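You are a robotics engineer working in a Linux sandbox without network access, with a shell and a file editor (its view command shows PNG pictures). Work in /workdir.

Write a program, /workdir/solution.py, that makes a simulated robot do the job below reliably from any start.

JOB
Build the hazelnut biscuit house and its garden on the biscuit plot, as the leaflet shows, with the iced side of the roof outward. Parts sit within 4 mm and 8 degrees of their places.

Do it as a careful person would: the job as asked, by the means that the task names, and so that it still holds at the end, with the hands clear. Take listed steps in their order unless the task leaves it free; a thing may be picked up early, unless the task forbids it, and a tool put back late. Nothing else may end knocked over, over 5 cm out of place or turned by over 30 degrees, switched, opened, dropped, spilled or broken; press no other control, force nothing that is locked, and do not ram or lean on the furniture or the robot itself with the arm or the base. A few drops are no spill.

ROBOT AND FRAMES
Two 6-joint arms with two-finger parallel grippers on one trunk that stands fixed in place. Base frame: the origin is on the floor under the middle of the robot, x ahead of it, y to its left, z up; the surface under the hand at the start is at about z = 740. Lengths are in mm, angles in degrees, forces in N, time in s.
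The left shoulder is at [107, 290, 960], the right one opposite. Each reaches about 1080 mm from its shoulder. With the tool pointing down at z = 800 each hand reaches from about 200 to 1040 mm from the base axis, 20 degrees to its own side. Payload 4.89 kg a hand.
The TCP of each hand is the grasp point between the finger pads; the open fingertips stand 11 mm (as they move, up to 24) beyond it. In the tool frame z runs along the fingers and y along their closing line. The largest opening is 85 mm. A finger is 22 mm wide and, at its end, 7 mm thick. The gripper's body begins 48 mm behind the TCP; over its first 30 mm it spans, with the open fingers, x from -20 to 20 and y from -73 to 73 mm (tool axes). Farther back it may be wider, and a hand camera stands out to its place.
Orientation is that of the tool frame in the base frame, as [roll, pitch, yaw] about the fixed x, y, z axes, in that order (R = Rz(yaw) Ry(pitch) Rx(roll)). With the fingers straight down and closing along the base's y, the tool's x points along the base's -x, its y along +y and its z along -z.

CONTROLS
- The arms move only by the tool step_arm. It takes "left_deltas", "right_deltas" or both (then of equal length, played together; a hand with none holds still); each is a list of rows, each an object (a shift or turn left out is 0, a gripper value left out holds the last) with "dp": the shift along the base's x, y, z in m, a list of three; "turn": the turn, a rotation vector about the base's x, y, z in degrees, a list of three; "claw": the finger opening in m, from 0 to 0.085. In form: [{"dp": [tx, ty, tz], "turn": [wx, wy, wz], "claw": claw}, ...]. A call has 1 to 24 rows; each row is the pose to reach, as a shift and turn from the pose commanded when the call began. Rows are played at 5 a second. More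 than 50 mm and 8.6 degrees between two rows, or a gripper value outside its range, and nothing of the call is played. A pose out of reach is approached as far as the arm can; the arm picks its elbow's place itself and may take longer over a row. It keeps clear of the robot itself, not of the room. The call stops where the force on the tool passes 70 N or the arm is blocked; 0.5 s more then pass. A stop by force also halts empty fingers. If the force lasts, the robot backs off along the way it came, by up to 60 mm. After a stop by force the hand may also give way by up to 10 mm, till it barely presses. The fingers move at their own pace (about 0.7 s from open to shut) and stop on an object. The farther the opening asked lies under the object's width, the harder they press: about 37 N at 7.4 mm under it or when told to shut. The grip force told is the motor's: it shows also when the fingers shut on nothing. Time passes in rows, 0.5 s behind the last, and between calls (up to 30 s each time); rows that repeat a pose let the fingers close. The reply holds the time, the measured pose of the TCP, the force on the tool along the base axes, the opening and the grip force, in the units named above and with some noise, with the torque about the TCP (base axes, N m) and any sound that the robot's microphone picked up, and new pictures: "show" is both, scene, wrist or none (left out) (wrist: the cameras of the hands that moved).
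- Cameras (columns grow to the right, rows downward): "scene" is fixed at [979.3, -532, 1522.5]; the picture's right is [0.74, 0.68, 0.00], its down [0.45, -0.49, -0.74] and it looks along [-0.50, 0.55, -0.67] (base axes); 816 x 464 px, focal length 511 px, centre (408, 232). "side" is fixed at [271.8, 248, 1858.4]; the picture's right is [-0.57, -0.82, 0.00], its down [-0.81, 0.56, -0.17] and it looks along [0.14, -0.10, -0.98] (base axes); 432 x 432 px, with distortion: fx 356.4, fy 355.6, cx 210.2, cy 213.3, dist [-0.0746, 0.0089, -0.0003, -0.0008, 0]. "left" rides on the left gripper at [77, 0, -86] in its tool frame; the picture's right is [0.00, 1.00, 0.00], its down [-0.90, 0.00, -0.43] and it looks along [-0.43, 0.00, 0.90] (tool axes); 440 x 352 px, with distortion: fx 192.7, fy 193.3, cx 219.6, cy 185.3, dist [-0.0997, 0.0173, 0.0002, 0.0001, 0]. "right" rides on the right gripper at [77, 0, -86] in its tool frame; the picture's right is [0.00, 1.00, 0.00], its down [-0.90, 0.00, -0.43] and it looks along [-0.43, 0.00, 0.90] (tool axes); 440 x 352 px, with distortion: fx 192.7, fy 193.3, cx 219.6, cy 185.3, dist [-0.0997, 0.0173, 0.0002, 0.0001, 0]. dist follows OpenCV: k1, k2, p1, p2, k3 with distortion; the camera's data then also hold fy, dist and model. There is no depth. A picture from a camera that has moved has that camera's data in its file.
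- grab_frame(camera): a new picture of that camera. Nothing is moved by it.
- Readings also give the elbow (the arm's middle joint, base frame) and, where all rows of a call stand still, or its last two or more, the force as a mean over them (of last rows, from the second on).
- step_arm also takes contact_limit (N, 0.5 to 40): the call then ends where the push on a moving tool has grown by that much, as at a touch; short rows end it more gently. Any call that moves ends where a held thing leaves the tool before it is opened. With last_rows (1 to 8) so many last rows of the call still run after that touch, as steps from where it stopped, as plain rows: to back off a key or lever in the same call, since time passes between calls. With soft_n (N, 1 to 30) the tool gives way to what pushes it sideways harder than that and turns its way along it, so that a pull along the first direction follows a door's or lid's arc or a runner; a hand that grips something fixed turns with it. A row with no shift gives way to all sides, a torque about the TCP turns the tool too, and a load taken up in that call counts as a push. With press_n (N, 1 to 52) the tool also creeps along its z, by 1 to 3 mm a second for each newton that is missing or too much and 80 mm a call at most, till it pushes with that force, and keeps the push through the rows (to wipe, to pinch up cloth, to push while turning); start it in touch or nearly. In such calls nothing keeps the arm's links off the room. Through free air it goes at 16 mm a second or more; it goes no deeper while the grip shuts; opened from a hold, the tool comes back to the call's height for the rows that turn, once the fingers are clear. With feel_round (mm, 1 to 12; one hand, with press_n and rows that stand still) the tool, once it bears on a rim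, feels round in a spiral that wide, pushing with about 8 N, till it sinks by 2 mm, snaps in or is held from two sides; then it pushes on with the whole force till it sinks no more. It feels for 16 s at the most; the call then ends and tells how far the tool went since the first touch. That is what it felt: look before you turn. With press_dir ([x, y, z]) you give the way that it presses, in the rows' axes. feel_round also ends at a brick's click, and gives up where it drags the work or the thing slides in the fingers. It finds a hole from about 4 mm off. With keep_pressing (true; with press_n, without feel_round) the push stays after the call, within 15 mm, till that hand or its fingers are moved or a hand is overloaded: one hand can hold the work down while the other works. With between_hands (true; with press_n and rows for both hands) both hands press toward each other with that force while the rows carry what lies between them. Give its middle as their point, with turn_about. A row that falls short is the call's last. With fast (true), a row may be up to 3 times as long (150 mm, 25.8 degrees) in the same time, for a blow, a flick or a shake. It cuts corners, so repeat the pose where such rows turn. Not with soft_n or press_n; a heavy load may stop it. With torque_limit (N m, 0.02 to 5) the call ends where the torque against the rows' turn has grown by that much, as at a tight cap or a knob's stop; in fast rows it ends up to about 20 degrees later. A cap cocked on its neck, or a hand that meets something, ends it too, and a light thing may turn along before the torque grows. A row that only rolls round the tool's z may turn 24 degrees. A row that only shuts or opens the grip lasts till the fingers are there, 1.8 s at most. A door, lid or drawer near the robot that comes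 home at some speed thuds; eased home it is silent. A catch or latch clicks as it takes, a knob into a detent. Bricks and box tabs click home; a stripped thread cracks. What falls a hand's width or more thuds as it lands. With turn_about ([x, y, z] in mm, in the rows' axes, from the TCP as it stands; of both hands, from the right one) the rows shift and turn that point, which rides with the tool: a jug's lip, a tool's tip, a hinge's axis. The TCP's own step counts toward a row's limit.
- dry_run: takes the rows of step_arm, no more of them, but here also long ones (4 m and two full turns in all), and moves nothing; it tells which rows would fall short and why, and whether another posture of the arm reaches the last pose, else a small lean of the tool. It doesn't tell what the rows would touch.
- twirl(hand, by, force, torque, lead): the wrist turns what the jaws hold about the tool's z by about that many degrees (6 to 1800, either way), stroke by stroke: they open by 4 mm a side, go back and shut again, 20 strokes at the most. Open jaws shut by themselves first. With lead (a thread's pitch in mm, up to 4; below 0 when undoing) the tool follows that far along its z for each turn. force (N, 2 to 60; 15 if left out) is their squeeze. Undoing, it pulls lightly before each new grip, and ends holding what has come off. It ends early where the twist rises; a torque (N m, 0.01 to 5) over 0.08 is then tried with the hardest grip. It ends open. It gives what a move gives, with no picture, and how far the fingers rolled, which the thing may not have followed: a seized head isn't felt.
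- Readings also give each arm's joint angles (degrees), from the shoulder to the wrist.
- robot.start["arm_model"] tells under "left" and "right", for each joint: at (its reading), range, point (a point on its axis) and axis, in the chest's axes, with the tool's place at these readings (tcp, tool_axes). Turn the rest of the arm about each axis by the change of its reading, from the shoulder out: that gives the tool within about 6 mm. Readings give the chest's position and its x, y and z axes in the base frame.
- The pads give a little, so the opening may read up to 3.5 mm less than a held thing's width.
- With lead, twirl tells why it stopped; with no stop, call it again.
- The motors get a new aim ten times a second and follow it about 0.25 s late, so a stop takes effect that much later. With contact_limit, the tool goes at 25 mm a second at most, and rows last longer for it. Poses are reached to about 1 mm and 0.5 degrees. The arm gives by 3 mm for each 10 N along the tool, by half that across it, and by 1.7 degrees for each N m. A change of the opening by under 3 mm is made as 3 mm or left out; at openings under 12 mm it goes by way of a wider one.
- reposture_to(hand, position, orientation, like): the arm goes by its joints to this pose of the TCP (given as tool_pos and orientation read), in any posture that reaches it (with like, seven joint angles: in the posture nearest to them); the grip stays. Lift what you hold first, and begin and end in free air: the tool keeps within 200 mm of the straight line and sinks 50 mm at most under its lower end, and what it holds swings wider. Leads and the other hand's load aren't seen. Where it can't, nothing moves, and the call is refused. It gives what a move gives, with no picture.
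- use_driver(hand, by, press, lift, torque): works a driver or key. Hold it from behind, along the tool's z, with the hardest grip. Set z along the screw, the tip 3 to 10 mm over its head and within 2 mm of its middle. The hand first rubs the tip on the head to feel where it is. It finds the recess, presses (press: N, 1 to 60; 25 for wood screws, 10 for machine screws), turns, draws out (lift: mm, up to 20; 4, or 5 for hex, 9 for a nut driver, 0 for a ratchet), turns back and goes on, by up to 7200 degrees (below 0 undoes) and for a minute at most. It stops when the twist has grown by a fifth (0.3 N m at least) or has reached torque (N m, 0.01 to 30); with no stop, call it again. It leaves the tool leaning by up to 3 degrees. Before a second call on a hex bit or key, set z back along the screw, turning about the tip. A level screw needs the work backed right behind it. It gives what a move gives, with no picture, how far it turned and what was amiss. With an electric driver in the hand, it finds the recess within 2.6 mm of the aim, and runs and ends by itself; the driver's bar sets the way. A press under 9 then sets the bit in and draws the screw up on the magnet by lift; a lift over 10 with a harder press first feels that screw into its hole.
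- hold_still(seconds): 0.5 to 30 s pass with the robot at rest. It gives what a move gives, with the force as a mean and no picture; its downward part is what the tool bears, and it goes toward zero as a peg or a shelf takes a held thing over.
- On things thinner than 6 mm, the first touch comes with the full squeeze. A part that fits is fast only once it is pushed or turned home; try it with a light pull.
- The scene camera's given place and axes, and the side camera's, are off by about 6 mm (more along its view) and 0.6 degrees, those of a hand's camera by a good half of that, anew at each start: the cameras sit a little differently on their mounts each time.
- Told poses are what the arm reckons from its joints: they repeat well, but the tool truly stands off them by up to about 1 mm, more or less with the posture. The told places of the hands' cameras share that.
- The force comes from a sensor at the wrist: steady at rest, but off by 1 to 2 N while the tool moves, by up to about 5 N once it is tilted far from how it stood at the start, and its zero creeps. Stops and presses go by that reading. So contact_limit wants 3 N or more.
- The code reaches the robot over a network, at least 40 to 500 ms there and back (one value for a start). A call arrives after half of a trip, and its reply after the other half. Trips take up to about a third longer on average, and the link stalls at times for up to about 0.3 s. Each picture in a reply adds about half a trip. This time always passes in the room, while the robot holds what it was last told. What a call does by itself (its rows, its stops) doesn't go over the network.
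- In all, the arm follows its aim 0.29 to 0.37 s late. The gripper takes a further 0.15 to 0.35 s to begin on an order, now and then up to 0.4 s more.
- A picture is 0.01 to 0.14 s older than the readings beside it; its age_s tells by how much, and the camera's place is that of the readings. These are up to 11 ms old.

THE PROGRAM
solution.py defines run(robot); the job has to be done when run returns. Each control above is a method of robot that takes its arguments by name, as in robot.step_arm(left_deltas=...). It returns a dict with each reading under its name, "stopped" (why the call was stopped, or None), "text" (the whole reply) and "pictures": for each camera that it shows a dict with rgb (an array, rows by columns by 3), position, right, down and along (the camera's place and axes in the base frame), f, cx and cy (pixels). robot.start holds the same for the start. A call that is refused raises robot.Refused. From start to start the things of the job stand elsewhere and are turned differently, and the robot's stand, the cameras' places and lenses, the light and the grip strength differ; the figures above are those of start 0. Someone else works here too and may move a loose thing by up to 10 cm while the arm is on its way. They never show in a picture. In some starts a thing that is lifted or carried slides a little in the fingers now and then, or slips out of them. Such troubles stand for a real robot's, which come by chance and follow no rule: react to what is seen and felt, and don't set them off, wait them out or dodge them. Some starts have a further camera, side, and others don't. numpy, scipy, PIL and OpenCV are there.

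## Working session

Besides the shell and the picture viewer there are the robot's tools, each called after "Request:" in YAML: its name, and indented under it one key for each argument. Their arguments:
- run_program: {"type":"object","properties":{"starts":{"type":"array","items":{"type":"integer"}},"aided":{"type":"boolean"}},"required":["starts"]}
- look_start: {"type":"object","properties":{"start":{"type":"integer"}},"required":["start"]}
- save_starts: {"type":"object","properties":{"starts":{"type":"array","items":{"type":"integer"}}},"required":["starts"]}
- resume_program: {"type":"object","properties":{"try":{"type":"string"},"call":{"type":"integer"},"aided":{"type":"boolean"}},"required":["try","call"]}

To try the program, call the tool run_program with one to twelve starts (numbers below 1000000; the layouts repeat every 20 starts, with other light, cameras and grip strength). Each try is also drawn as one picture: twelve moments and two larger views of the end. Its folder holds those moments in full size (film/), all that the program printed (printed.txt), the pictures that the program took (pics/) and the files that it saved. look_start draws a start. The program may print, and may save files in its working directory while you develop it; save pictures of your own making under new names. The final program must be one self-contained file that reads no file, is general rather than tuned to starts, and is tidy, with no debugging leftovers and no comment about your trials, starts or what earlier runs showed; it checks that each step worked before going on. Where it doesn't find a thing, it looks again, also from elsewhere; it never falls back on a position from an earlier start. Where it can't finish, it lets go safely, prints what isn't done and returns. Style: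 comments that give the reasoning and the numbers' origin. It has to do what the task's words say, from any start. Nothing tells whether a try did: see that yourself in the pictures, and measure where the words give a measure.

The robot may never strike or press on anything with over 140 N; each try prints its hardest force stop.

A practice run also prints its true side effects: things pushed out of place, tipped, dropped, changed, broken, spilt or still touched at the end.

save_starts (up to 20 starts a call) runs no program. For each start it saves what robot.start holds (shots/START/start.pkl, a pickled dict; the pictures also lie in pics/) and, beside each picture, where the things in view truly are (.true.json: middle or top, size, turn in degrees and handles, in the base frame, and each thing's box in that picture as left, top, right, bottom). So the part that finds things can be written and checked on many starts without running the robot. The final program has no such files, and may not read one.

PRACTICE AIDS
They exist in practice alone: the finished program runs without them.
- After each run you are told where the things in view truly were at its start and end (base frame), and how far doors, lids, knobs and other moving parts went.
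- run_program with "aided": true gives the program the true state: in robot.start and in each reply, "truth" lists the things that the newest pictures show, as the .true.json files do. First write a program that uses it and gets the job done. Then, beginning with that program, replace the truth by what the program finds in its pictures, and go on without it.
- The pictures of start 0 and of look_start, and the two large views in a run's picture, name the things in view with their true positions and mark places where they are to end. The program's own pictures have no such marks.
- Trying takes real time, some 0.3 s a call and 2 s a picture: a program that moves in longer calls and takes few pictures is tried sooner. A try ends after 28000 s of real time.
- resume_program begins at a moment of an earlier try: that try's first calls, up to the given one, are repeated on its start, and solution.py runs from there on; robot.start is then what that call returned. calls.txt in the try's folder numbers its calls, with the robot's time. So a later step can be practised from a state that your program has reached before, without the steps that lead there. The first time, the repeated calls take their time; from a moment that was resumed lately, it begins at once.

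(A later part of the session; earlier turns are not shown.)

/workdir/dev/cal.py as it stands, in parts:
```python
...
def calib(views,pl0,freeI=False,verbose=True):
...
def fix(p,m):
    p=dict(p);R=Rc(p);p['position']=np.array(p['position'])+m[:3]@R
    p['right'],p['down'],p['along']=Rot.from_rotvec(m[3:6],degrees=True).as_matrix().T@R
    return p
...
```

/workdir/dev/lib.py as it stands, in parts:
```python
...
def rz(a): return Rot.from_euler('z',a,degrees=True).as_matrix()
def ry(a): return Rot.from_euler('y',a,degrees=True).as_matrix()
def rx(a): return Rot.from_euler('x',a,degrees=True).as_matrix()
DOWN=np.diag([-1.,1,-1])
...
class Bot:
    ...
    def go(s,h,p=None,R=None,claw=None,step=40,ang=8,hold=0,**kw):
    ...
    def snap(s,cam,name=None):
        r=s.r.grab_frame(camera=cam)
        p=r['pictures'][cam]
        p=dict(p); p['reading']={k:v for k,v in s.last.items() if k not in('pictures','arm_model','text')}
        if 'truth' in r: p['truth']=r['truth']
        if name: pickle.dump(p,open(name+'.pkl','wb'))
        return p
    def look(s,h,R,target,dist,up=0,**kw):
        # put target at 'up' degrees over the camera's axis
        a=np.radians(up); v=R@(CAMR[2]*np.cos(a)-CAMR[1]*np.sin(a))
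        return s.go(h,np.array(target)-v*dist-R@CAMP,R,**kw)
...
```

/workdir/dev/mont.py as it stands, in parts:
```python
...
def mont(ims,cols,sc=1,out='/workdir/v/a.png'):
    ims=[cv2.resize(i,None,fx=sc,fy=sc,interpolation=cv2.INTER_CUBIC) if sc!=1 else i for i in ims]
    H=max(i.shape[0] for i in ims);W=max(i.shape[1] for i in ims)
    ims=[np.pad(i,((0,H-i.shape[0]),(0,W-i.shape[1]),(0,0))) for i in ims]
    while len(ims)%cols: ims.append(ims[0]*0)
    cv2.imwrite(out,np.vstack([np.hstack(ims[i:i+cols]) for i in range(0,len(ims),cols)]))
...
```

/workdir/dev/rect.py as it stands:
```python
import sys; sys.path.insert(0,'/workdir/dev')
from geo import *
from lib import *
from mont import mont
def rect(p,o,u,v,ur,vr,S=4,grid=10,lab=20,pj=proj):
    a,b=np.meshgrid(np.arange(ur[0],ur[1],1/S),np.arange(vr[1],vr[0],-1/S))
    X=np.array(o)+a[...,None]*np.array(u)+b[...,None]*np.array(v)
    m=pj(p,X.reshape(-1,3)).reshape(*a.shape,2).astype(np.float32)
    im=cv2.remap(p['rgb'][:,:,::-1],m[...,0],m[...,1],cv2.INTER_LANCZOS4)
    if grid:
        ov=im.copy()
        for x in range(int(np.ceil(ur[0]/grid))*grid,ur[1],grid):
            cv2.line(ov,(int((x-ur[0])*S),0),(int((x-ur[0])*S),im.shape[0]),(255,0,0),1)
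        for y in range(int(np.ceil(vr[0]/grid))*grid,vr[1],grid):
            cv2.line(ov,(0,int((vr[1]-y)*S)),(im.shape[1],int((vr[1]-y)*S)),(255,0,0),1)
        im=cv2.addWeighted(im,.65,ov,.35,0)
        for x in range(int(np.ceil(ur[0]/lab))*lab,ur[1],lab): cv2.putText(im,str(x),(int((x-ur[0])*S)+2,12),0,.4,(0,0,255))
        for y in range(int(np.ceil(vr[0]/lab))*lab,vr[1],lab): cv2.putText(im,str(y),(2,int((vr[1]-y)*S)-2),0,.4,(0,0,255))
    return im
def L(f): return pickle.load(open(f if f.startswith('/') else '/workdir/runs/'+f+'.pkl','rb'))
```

View /workdir/v/a.png

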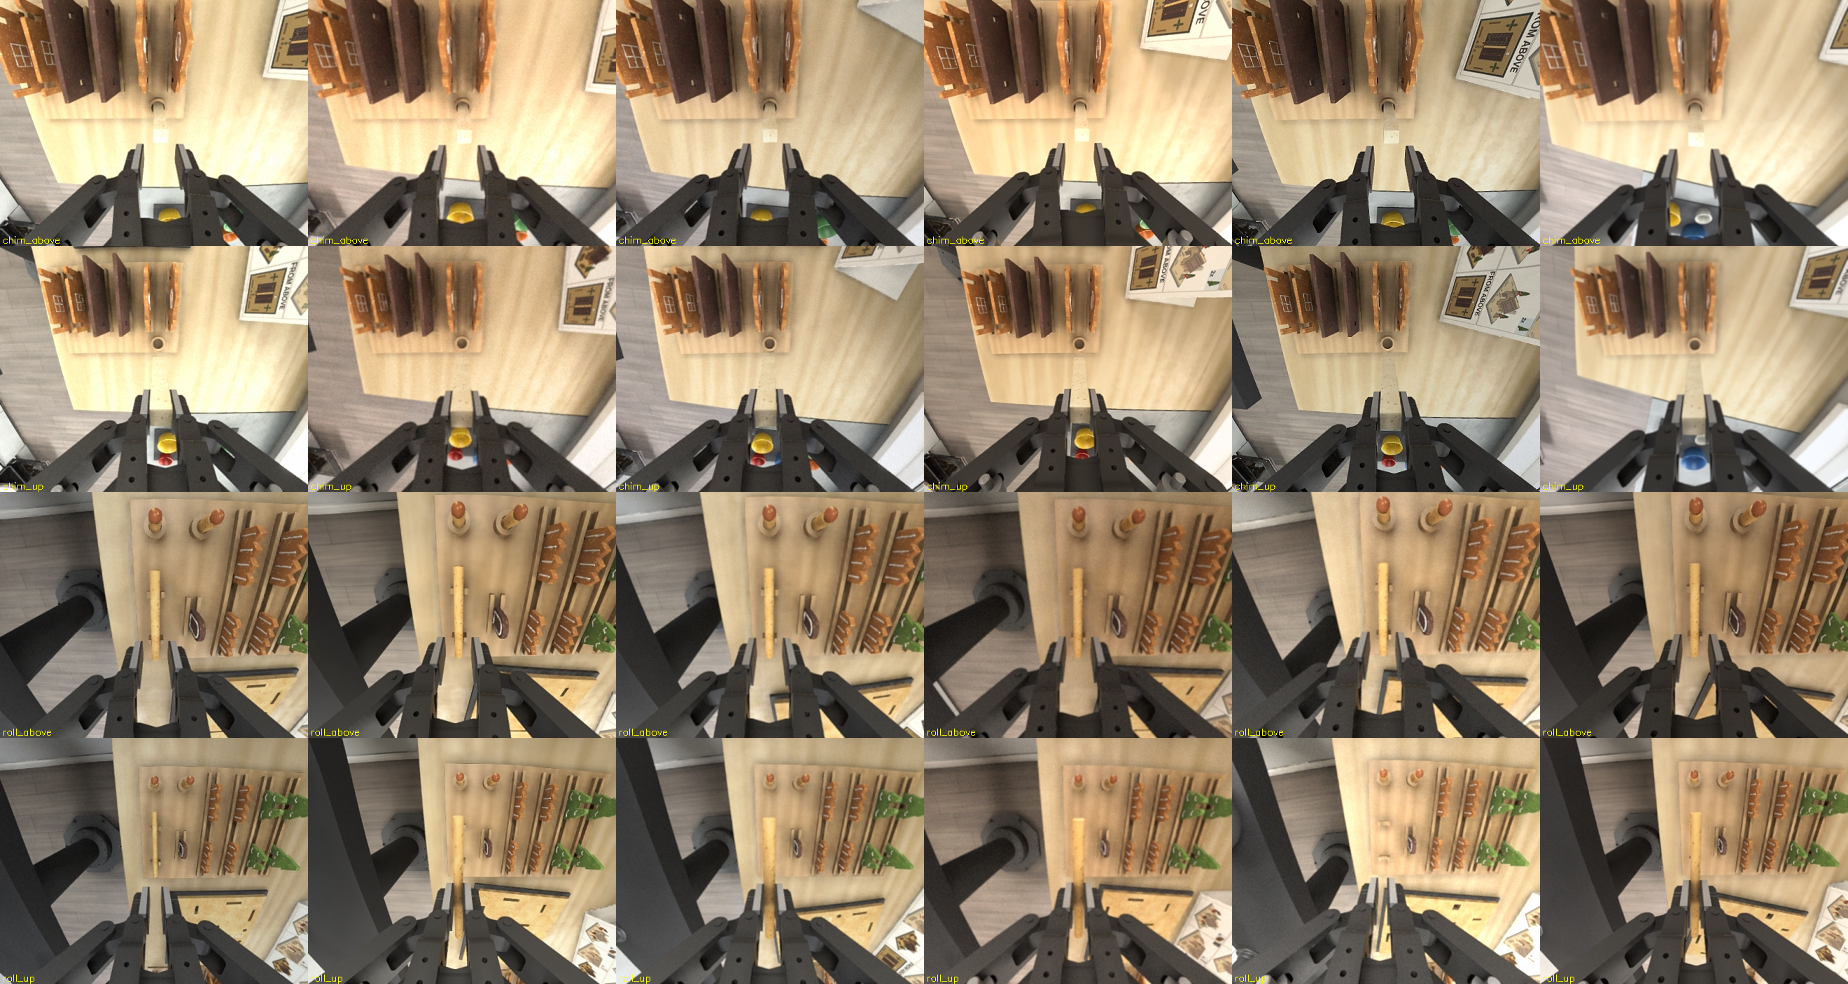

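```bash
cd /workdir; cat > /workdir/solution.py <<'E'
import sys, os
exec(open('/workdir/dev/lib.py').read())
def run(robot):
    b=Bot(robot)
    ps=np.array([520,-40,1000.])
    b.go('left',[520,330,1080])
    for k,(yaw,op) in enumerate([(0,7),(-90,7),(-90,16),(-90,26),(-90,85)]):
        Rs=rx(45)@rz(yaw)@DOWN
        b.go('right',ps,Rs,claw=op,hold=4)
        Ro=rx(-45)@rz(90)@DOWN
        for j,(d,back) in enumerate([(170,10),(300,60)]):
            if k>1 and j: continue
            b.look('left',Ro,ps-Rs[:,2]*back,d,up=25,hold=1); b.snap('left',f'grip_{k}_{j}')
        b.snap('right',f'own_{k}')
    b.go('left',[520,400,1080],DOWN)
    b.go('right',[520,-300,1080],DOWN)
    c=np.array([471,86,760.])
    h='left'
    for k,(yaw,tilt,roll,dist) in enumerate([(0,0,0,280),(-90,0,0,240),(0,25,0,280),(0,-20,0,280),(0,0,25,280),(0,0,-25,280),(90,0,0,240)]):
        b.look(h,rz(yaw)@ry(tilt)@rx(roll)@DOWN,c,dist,up=20,hold=2); b.snap(h,f'cal_{h}_{k}')
    B=lambda x,y,z: np.array([448.5,385,z])+[x,y,0]
    b.go(h,[450,385,1000],DOWN)
    for k,(t,yaw,tilt,d) in enumerate([(B(127,0,790),-180,-30,170),(B(76,0,790),0,-30,190),(B(-100,0,770),0,-30,170),(B(-100,-30,770),-90,-30,190),(B(-100,30,770),90,-30,190)]):
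        if yaw==-180: b.go(h,[520,385,1000],rz(-90)@DOWN); yaw=-150
        b.look(h,rz(yaw)@ry(tilt)@DOWN,t,d,up=20,hold=2); b.snap(h,f'B_{k}')
        b.go(h,[450,385,1000],rz(yaw/2)@DOWN)
E
```

```text
(no output)
```

Request:
run_program:
  starts: [1]
  aided: true

```text
start 1: the program ran to its end; ended at 89 s after 58 calls; force stops 0; side effects: none; picture: runs/008_start1/film.png
truly, at the start (base frame, mm): biscuit plot middle [471.0, 86.0, 750.0], turned -96.0 degrees; biscuit wall middle [328.0, -214.0, 785.0], turned -96.0 degrees; window gable middle [582.0, -240.0, 808.0], turned -96.0 degrees; roof panel middle [480.0, -230.0, 796.0], turned 61.0 degrees; fir tree foot middle [525.0, 435.0, 775.0], turned -90.0 degrees; fir tree crown middle [576.0, 435.0, 786.0], turned -90.0 degrees; gate post middle [372.0, 465.0, 776.0], turned -90.0 degrees; biscuit wall middle [379.0, -219.0, 785.0], turned -96.0 degrees; doorway gable middle [531.0, -235.0, 808.0], turned -96.0 degrees; roof panel middle [430.0, -225.0, 796.0], turned 61.0 degrees; fir tree foot middle [525.0, 335.0, 775.0], turned -90.0 degrees; fir tree crown middle [576.0, 335.0, 786.0], turned -90.0 degrees; gate post middle [321.0, 465.0, 776.0], turned -90.0 degrees; biscuit fence middle [474.0, 435.0, 768.0], turned -90.0 degrees; biscuit fence middle [474.0, 335.0, 768.0], turned -90.0 degrees; biscuit fence middle [423.0, 435.0, 768.0], turned -90.0 degrees
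truly, at the end (base frame, mm): biscuit plot middle [471.0, 86.0, 750.0], turned -96.0 degrees; biscuit wall middle [328.0, -214.0, 785.0], turned -96.0 degrees; window gable middle [582.0, -240.0, 808.0], turned -96.0 degrees; roof panel middle [480.0, -230.0, 796.0], turned 61.0 degrees; fir tree foot middle [525.0, 435.0, 775.0], turned -90.0 degrees; fir tree crown middle [576.0, 435.0, 786.0], turned -90.0 degrees; gate post middle [372.0, 465.0, 776.0], turned -90.0 degrees; biscuit wall middle [379.0, -219.0, 785.0], turned -96.0 degrees; doorway gable middle [531.0, -235.0, 808.0], turned -96.0 degrees; roof panel middle [430.0, -225.0, 796.0], turned 61.0 degrees; fir tree foot middle [525.0, 335.0, 775.0], turned -90.0 degrees; fir tree crown middle [576.0, 335.0, 786.0], turned -90.0 degrees; gate post middle [321.0, 465.0, 776.0], turned -90.0 degrees; biscuit fence middle [474.0, 435.0, 768.0], turned -90.0 degrees; biscuit fence middle [474.0, 335.0, 768.0], turned -90.0 degrees; biscuit fence middle [423.0, 435.0, 768.0], turned -90.0 degrees
```

```bash
cd /workdir; python3 - <<'E'
import sys; sys.path.insert(0,'/workdir/dev')
from cal import *
vs=[L(f'008_start1/cal_left_{k}') for k in range(7)]
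m=calib(vs,[471,85,760,-95.6])[:6]
def show(k,j,ur,vr,S):
    p=fix(L(f'008_start1/grip_{k}_{j}'),m); r=p['reading'];h='right'
    t=np.array(r[h+'_tool_pos']);R=Rm(r[h+'_orientation'])
    im=rect(p,t,R[:,0] if k==0 else R[:,1],-R[:,2],ur,vr,S=S,lab=20)
    return (255*(im/255.)**.7).astype(np.uint8)
mont([show(0,0,(-60,60),(-30,90),5),show(1,0,(-60,60),(-30,90),5),show(3,0,(-60,60),(-30,90),5),show(0,1,(-100,130),(-30,200),2.6),show(1,1,(-115,115),(-30,200),2.6)],3)
mont([L(f'008_start1/B_{k}')['rgb'][:,:,::-1] for k in range(5)],3,1.4,'v/b.png')
E
```

```text
m [ 0.3   0.89 -2.54  0.34 -0.08  0.32] pl [471.4   86.29 760.42 -95.89   0.    -0.07] intr [0. 0. 0. 0. 0. 0.] [0.23 0.21 0.25 0.23 0.24 0.2  0.18]
```

View /workdir/v/a.png

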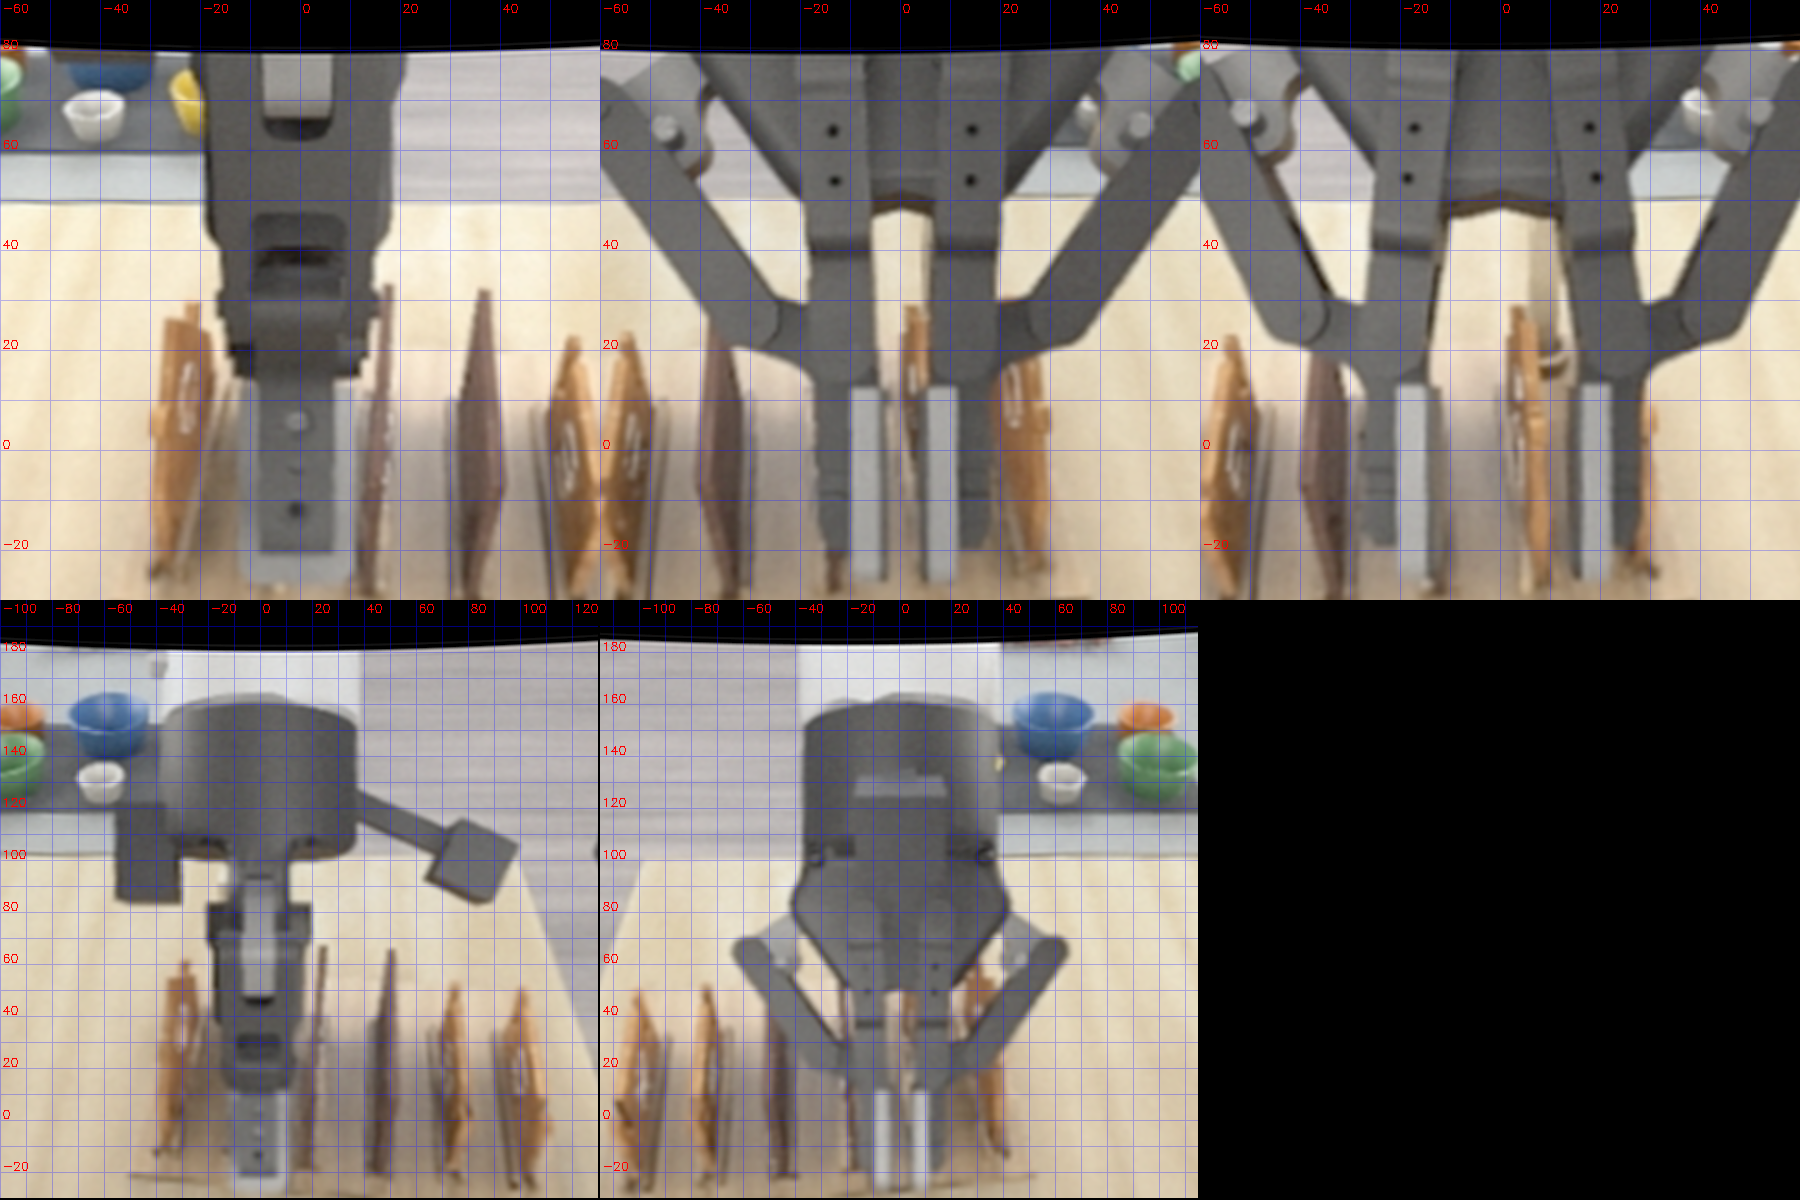

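```bash
cd /workdir; ls; ls dev v runs; cat dev/lib.py; cat dev/geo.py
```

```text
dev
pics
runs
shots
solution.py
start0
v
dev:
ba.py
cal.py
geo.py
lay.py
leaf.py
lib.py
m1.pkl
mont.py
ortho.py
q1.pkl
rect.py

runs:
002_start1
003_start1
004_start1
005_start1
006_start1
006_start21
007_start2
007_start3
007_start4
007_start5
007_start6
007_start7
008_start1

v:
a.png
b.png
c.png
leaf0.png
leaf1.png
leaf2.png
m1.png
m2.png
import numpy as np, cv2, pickle, json
from scipy.spatial.transform import Rotation as Rot
def Rm(rpy): return Rot.from_euler('xyz',rpy,degrees=True).as_matrix()
def rz(a): return Rot.from_euler('z',a,degrees=True).as_matrix()
def ry(a): return Rot.from_euler('y',a,degrees=True).as_matrix()
def rx(a): return Rot.from_euler('x',a,degrees=True).as_matrix()
DOWN=np.diag([-1.,1,-1])
CAMP=np.array([77.,0,-86])
CAMR=np.array([[0,1,0],[-.9026,0,-.4306],[-.4306,0,.9026]])  # rows right,down,along in tool
class Bot:
    def __init__(s,robot):
        s.r=robot; s.last=robot.start; s.n=0; s.log=[]
    def pose(s,h):
        return np.array(s.last[h+'_tool_pos'],float),Rm(s.last[h+'_orientation'])
    def go(s,h,p=None,R=None,claw=None,step=40,ang=8,hold=0,**kw):
        p0,R0=s.pose(h)
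        if p is None: p=p0
        if R is None: R=R0
        for _ in range(10):
            p0,R0=s.pose(h)
            d=np.array(p,float)-p0; w=Rot.from_matrix(R@R0.T).as_rotvec(degrees=True)
            n=int(max(1,np.ceil(np.linalg.norm(d)/step),np.ceil(np.linalg.norm(w)/ang)))
            rows=[]
            for i in list(range(1,n+1))+[n]*hold:
                r={'dp':list(d*i/n/1000),'turn':list(w*i/n)}
                if claw is not None: r['claw']=claw/1000
                rows.append(r)
            s.last=s.r.step_arm(**{h+'_deltas':rows[:24]},**kw)
            if s.last['stopped']: print('stopped',s.last['stopped']); break
            if len(rows)<=24: break
        return s.last
    def snap(s,cam,name=None):
        r=s.r.grab_frame(camera=cam)
        p=r['pictures'][cam]
        p=dict(p); p['reading']={k:v for k,v in s.last.items() if k not in('pictures','arm_model','text')}
        if 'truth' in r: p['truth']=r['truth']
        if name: pickle.dump(p,open(name+'.pkl','wb'))
        return p
    def look(s,h,R,target,dist,up=0,**kw):
        # put target at 'up' degrees over the camera's axis
        a=np.radians(up); v=R@(CAMR[2]*np.cos(a)-CAMR[1]*np.sin(a))
        return s.go(h,np.array(target)-v*dist-R@CAMP,R,**kw)
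def racks(truth):
    g=lambda n:sorted([np.array(t['centre']) for t in truth if t['name']==n],key=lambda c:c[0])
    w=g('biscuit wall')[0];gw=g('window gable')[0]
    ya=np.degrees(np.arctan2(gw[1]-w[1],gw[0]-w[0])); ca=(w+gw)/2
    cr=g('fir tree crown'); po=g('gate post')
    cc=(cr[0]+cr[1])/2
    d=cc-po[0]; yb=np.degrees(np.arctan2(d[1],d[0])-np.arctan2(-80,255))
    cb=cc-rz(yb)@[127.5,0,0]
    A=lambda x,y,z: np.array([ca[0],ca[1],z])+rz(ya)@[x,y,0]
    B=lambda x,y,z: np.array([cb[0],cb[1],z])+rz(yb)@[x,y,0]
    return A,ya,B,yb
def which(truth):
    P=[(512,-41),(471,86),(635,-74),(515,-68),(536,-92),(687,-68),(497,46),(518,-85),(590,32),(498,-70),(481,-22),(611,-32),(667,-44),(613,-87),(548,77),(487,-57),(613,38),(589,93),(489,23),(601,-24)]
    c=[t['centre'] for t in truth if t['name']=='biscuit plot'][0]
    return int(np.argmin(np.linalg.norm(np.array(P)-c[:2],axis=1)))
import numpy as np, cv2, pickle, json
def load(s):
    return pickle.load(open(f'/workdir/shots/{s}/start.pkl','rb'))
def K(p):
    return np.array([[p['f'],0,p['cx']],[0,p.get('fy',p['f']),p['cy']],[0,0,1.]]), np.array(p.get('dist',[0,0,0,0,0]),float)
def Rc(p): return np.array([p['right'],p['down'],p['along']],float)
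def proj(p,X):
    X=np.asarray(X,float).reshape(-1,3)
    c=(X-np.array(p['position']))@Rc(p).T
    k,d=K(p)
    return cv2.projectPoints(c,np.zeros(3),np.zeros(3),k,d)[0].reshape(-1,2)
def ray(p,uv):
    k,d=K(p)
    n=cv2.undistortPointsIter(np.asarray(uv,float).reshape(-1,1,2),k,d,None,None,(3,50,1e-9)).reshape(-1,2) if hasattr(cv2,'undistortPointsIter') else cv2.undistortPoints(np.asarray(uv,float).reshape(-1,1,2),k,d).reshape(-1,2)
    v=np.c_[n,np.ones(len(n))]@Rc(p)
    return v/np.linalg.norm(v,axis=1)[:,None]
def onz(p,uv,z):
    v=ray(p,uv); o=np.array(p['position'])
    return o+v*((z-o[2])/v[:,2])[:,None]
def tri(obs):
    A=np.zeros((3,3));b=np.zeros(3)
    for p,uv in obs:
        v=ray(p,uv)[0];M=np.eye(3)-np.outer(v,v);A+=M;b+=M@np.array(p['position'])
    return np.linalg.solve(A,b)
def loadpic(path):
    p=json.load(open(path.replace('.png','.json')))
    p['rgb']=cv2.imread(path)[:,:,::-1].copy()
    return p
```

```bash
cd /workdir; cat dev/ba.py; cat dev/cal.py; cat dev/mont.py; cat dev/rect.py
```

```text
import sys; sys.path.insert(0,'/workdir/dev')
from geo import *
from lib import *
from scipy.optimize import least_squares
from scipy.ndimage import map_coordinates
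from mont import mont
views=[pickle.load(open(f'runs/003_start1/plot_{k}.pkl','rb')) for k in range(15)]
H0=np.array([[-48,14,8,61],[48,14,8,61],[-112,59,27,8],[112,59,27,8],[31,99,19,19],[-132,-36,8,41],[132,-36,8,41],[-85,-100,41,8],[85,-100,41,8],[-20,-52,8,21],[-26,-100,13,13],[26,-100,13,13],[0,0,300,240]],float)
def samples(H):
    P=[];N=[]
    for i,(x,y,w,h) in enumerate(H):
        w0,h0=H0[i,2:]
        if i in(10,11):
            for a in np.arange(8)*np.pi/4:
                P.append([x+w/2*np.cos(a),y+h/2*np.sin(a),0]);N.append([np.cos(a),np.sin(a),0])
            continue
        sg=-1 if i==12 else 1
        st=12 if i==12 else 3
        for s in(-1,1):
            for t in np.linspace(-1,1,max(2,int((w0-5)/st)))*(1-5/w0):
                P.append([x+t*w/2,y+s*h/2,0]);N.append([0,s*sg,0])
            for t in np.linspace(-1,1,max(2,int((h0-5)/st)))*(1-5/h0):
                P.append([x+s*w/2,y+t*h/2,0]);N.append([s*sg,0,0])
    return np.array(P),np.array(N)
def pr(p,X,m,intr):
    c=(X-p['position'])@Rc(p).T
    c=(c-m[:3])@Rot.from_rotvec(m[3:6],degrees=True).as_matrix()
    x=c[:,:2]/c[:,2:]; r2=(x**2).sum(1)[:,None]; d=p['dist']
    g=1+(d[0]+intr[4])*r2+(d[1]+intr[5])*r2*r2
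    xy=x[:,0]*x[:,1]
    t=np.c_[2*d[2]*xy+d[3]*(r2[:,0]+2*x[:,0]**2),d[2]*(r2[:,0]+2*x[:,1]**2)+2*d[3]*xy]
    return (x*g+t)*[p['f']+intr[0],p['fy']+intr[1]]+[p['cx']+intr[2],p['cy']+intr[3]]
def unpack(q):
    return q[:6],q[6:12],q[12:18],q[18:18+52].reshape(-1,4),q[70:].reshape(-1,6)
def world(pl,P): return P@(rz(pl[3])@rx(pl[4])@ry(pl[5])).T+pl[:3]
def measure(p,uv,n,rng):
    g=p['rgb'].astype(np.float32)[...,:2].mean(2)
    s=np.arange(-rng-2,rng+2.01,.25)
    pts=uv[:,None]+n[:,None]*s[None,:,None]
    pf=map_coordinates(g,[pts[...,1],pts[...,0]],order=3,mode='nearest')
    d=np.gradient(pf,axis=1)*4
    dd=d.copy();dd[:,:8]=0;dd[:,-8:]=0
    # outermost strong peak
    pk=(dd>=np.roll(dd,1,1))&(dd>np.roll(dd,-1,1))&(dd>0.45*dd.max(1)[:,None])&(dd>12)
    k=pk.shape[1]-1-np.argmax(pk[:,::-1],1); ok=pk.any(1)
    k=np.clip(k,1,len(s)-2);i=np.arange(len(k))
    a,b,c=d[i,k-1],d[i,k],d[i,k+1]
    off=s[k]+.25*np.clip(.5*(a-c)/(a-2*b+c-1e-9),-1,1)
    ok&=(uv[:,0]>6)&(uv[:,0]<433)&(uv[:,1]>6)&(uv[:,1]<212)
    return uv+n*off[:,None],ok
q=np.r_[np.zeros(6),471,86,760,-95.5,0,0,np.zeros(6),H0.ravel(),np.zeros(15*6)]
for it,(rng,freeH,freeI,freeV) in enumerate([(6,0,0,0),(3,0,0,0),(2,1,0,0),(2,1,0,0),(2,1,0,1),(2,1,1,1)]):
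    m,pl,intr,H,V=unpack(q);P,N=samples(H);obs=[]
    for p,v in zip(views,V):
        uv=pr(p,world(pl,P),m+v,intr); n=pr(p,world(pl,P+N*.5),m+v,intr)-uv
        t=pr(p,world(pl,P+np.cross(N,[0,0,.5])),m+v,intr)-uv; t/=np.linalg.norm(t,axis=1)[:,None]
        n-=t*(n*t).sum(1)[:,None]; n/=np.linalg.norm(n,axis=1)[:,None]
        e,ok=measure(p,uv,n,rng); obs.append((e,n,ok))
    free=np.zeros(len(q),bool);free[:10]=1;free[10:12]=freeH
    free[12:18]=freeI;free[18:70]=freeH;free[66:68]=0;free[70:]=freeV
    def res(x,split=False):
        qq=q.copy();qq[free]=x
        m,pl,intr,H,V=unpack(qq);P,N=samples(H);W=world(pl,P)
        r=[((pr(p,W[ok],m+v,intr)-e[ok])*n[ok]).sum(1) for p,v,(e,n,ok) in zip(views,V,obs)]
        if split: return r
        return np.concatenate(r+[(V/[.3,.3,.3,.05,.05,.05]).ravel()*.6])
    s=least_squares(res,q[free],loss='soft_l1',f_scale=.3,x_scale='jac',max_nfev=15);q[free]=s.x
    m,pl,intr,H,V=unpack(q)
    np.set_printoptions(precision=2,suppress=True,linewidth=150)
    print(it,'m',m,'pl',pl,'intr',intr);print(np.array([np.median(abs(r))*1.48 for r in res(s.x,1)]))
    if it>=4: print(H);print(V)
    if it==4: pickle.dump(q,open('dev/q1.pkl','wb'))
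import sys; sys.path.insert(0,'/workdir/dev')
from rect import *
from scipy.optimize import least_squares
src=open('/workdir/dev/ba.py').read()
H0=np.array([[-48,15,8,61],[48,15,8,61],[-112,60,27,8],[112,60,27,8],[32,100,19,19],[-132,-35,8,41],[132,-35,8,41],[-85,-100,41,8],[85,-100,41,8],[-20,-51,8,21],[-26,-100,13,13],[26,-100,13,13],[0,0,300,240]],float)
from scipy.ndimage import map_coordinates
exec(src[src.index('def samples'):src.index('q=np.r_')])
np.set_printoptions(precision=2,suppress=True,linewidth=150)
def calib(views,pl0,freeI=False,verbose=True):
    P,N=samples(H0)
    q=np.r_[np.zeros(6),pl0,0,0,np.zeros(6)]
    for rng in (8,4,2,2):
        m,pl,intr=q[:6],q[6:12],q[12:];obs=[]
        for p in views:
            uv=pr(p,world(pl,P),m,intr); n=pr(p,world(pl,P+N*.5),m,intr)-uv
            t=pr(p,world(pl,P+np.cross(N,[0,0,.5])),m,intr)-uv; t/=np.linalg.norm(t,axis=1)[:,None]
            n-=t*(n*t).sum(1)[:,None]; n/=np.linalg.norm(n,axis=1)[:,None]
            e,ok=measure(p,uv,n,rng); obs.append((e,n,ok))
        free=np.ones(18,bool);free[10:12]=rng==2;free[12:]=freeI and rng==2
        def res(x,split=False):
            qq=q.copy();qq[free]=x;W=world(qq[6:12],P)
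            r=[((pr(p,W[ok],qq[:6],qq[12:])-e[ok])*n[ok]).sum(1) for p,(e,n,ok) in zip(views,obs)]
            return r if split else np.concatenate(r)
        s=least_squares(res,q[free],loss='soft_l1',f_scale=.3,x_scale='jac',max_nfev=15);q[free]=s.x
    if verbose: print('m',q[:6],'pl',q[6:12],'intr',q[12:],np.array([np.median(abs(r))*1.48 for r in res(s.x,1)]))
    return q
def fix(p,m):
    p=dict(p);R=Rc(p);p['position']=np.array(p['position'])+m[:3]@R
    p['right'],p['down'],p['along']=Rot.from_rotvec(m[3:6],degrees=True).as_matrix().T@R
    return p
if __name__=='__main__':
    M={}
    for h in('right','left'):
        vs=[L(f'004_start1/cal_{h}_{k}') for k in range(7)]
        M[h]=calib(vs,[471,85,760,-95.6])[:6]; calib(vs,[471,85,760,-95.6],True)
    pickle.dump(M,open('dev/m1.pkl','wb'))
import sys,pickle,cv2,numpy as np
def mont(ims,cols,sc=1,out='/workdir/v/a.png'):
    ims=[cv2.resize(i,None,fx=sc,fy=sc,interpolation=cv2.INTER_CUBIC) if sc!=1 else i for i in ims]
    H=max(i.shape[0] for i in ims);W=max(i.shape[1] for i in ims)
    ims=[np.pad(i,((0,H-i.shape[0]),(0,W-i.shape[1]),(0,0))) for i in ims]
    while len(ims)%cols: ims.append(ims[0]*0)
    cv2.imwrite(out,np.vstack([np.hstack(ims[i:i+cols]) for i in range(0,len(ims),cols)]))
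if __name__=='__main__':
    ims=[]
    for f in sys.argv[4:]:
        im=pickle.load(open(f,'rb'))['rgb'][:,:,::-1].copy() if f.endswith('pkl') else cv2.imread(f)
        cv2.putText(im,f.split('/')[-1][:-4],(3,im.shape[0]-5),0,0.45,(0,255,255),1)
        ims.append(im)
    mont(ims,int(sys.argv[2]),float(sys.argv[3]),'/workdir/v/'+sys.argv[1]+'.png')
import sys; sys.path.insert(0,'/workdir/dev')
from geo import *
from lib import *
from mont import mont
def rect(p,o,u,v,ur,vr,S=4,grid=10,lab=20,pj=proj):
    a,b=np.meshgrid(np.arange(ur[0],ur[1],1/S),np.arange(vr[1],vr[0],-1/S))
    X=np.array(o)+a[...,None]*np.array(u)+b[...,None]*np.array(v)
    m=pj(p,X.reshape(-1,3)).reshape(*a.shape,2).astype(np.float32)
    im=cv2.remap(p['rgb'][:,:,::-1],m[...,0],m[...,1],cv2.INTER_LANCZOS4)
    if grid:
        ov=im.copy()
        for x in range(int(np.ceil(ur[0]/grid))*grid,ur[1],grid):
            cv2.line(ov,(int((x-ur[0])*S),0),(int((x-ur[0])*S),im.shape[0]),(255,0,0),1)
        for y in range(int(np.ceil(vr[0]/grid))*grid,vr[1],grid):
            cv2.line(ov,(0,int((vr[1]-y)*S)),(im.shape[1],int((vr[1]-y)*S)),(255,0,0),1)
        im=cv2.addWeighted(im,.65,ov,.35,0)
        for x in range(int(np.ceil(ur[0]/lab))*lab,ur[1],lab): cv2.putText(im,str(x),(int((x-ur[0])*S)+2,12),0,.4,(0,0,255))
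        for y in range(int(np.ceil(vr[0]/lab))*lab,vr[1],lab): cv2.putText(im,str(y),(2,int((vr[1]-y)*S)-2),0,.4,(0,0,255))
    return im
def L(f): return pickle.load(open(f if f.startswith('/') else '/workdir/runs/'+f+'.pkl','rb'))
```

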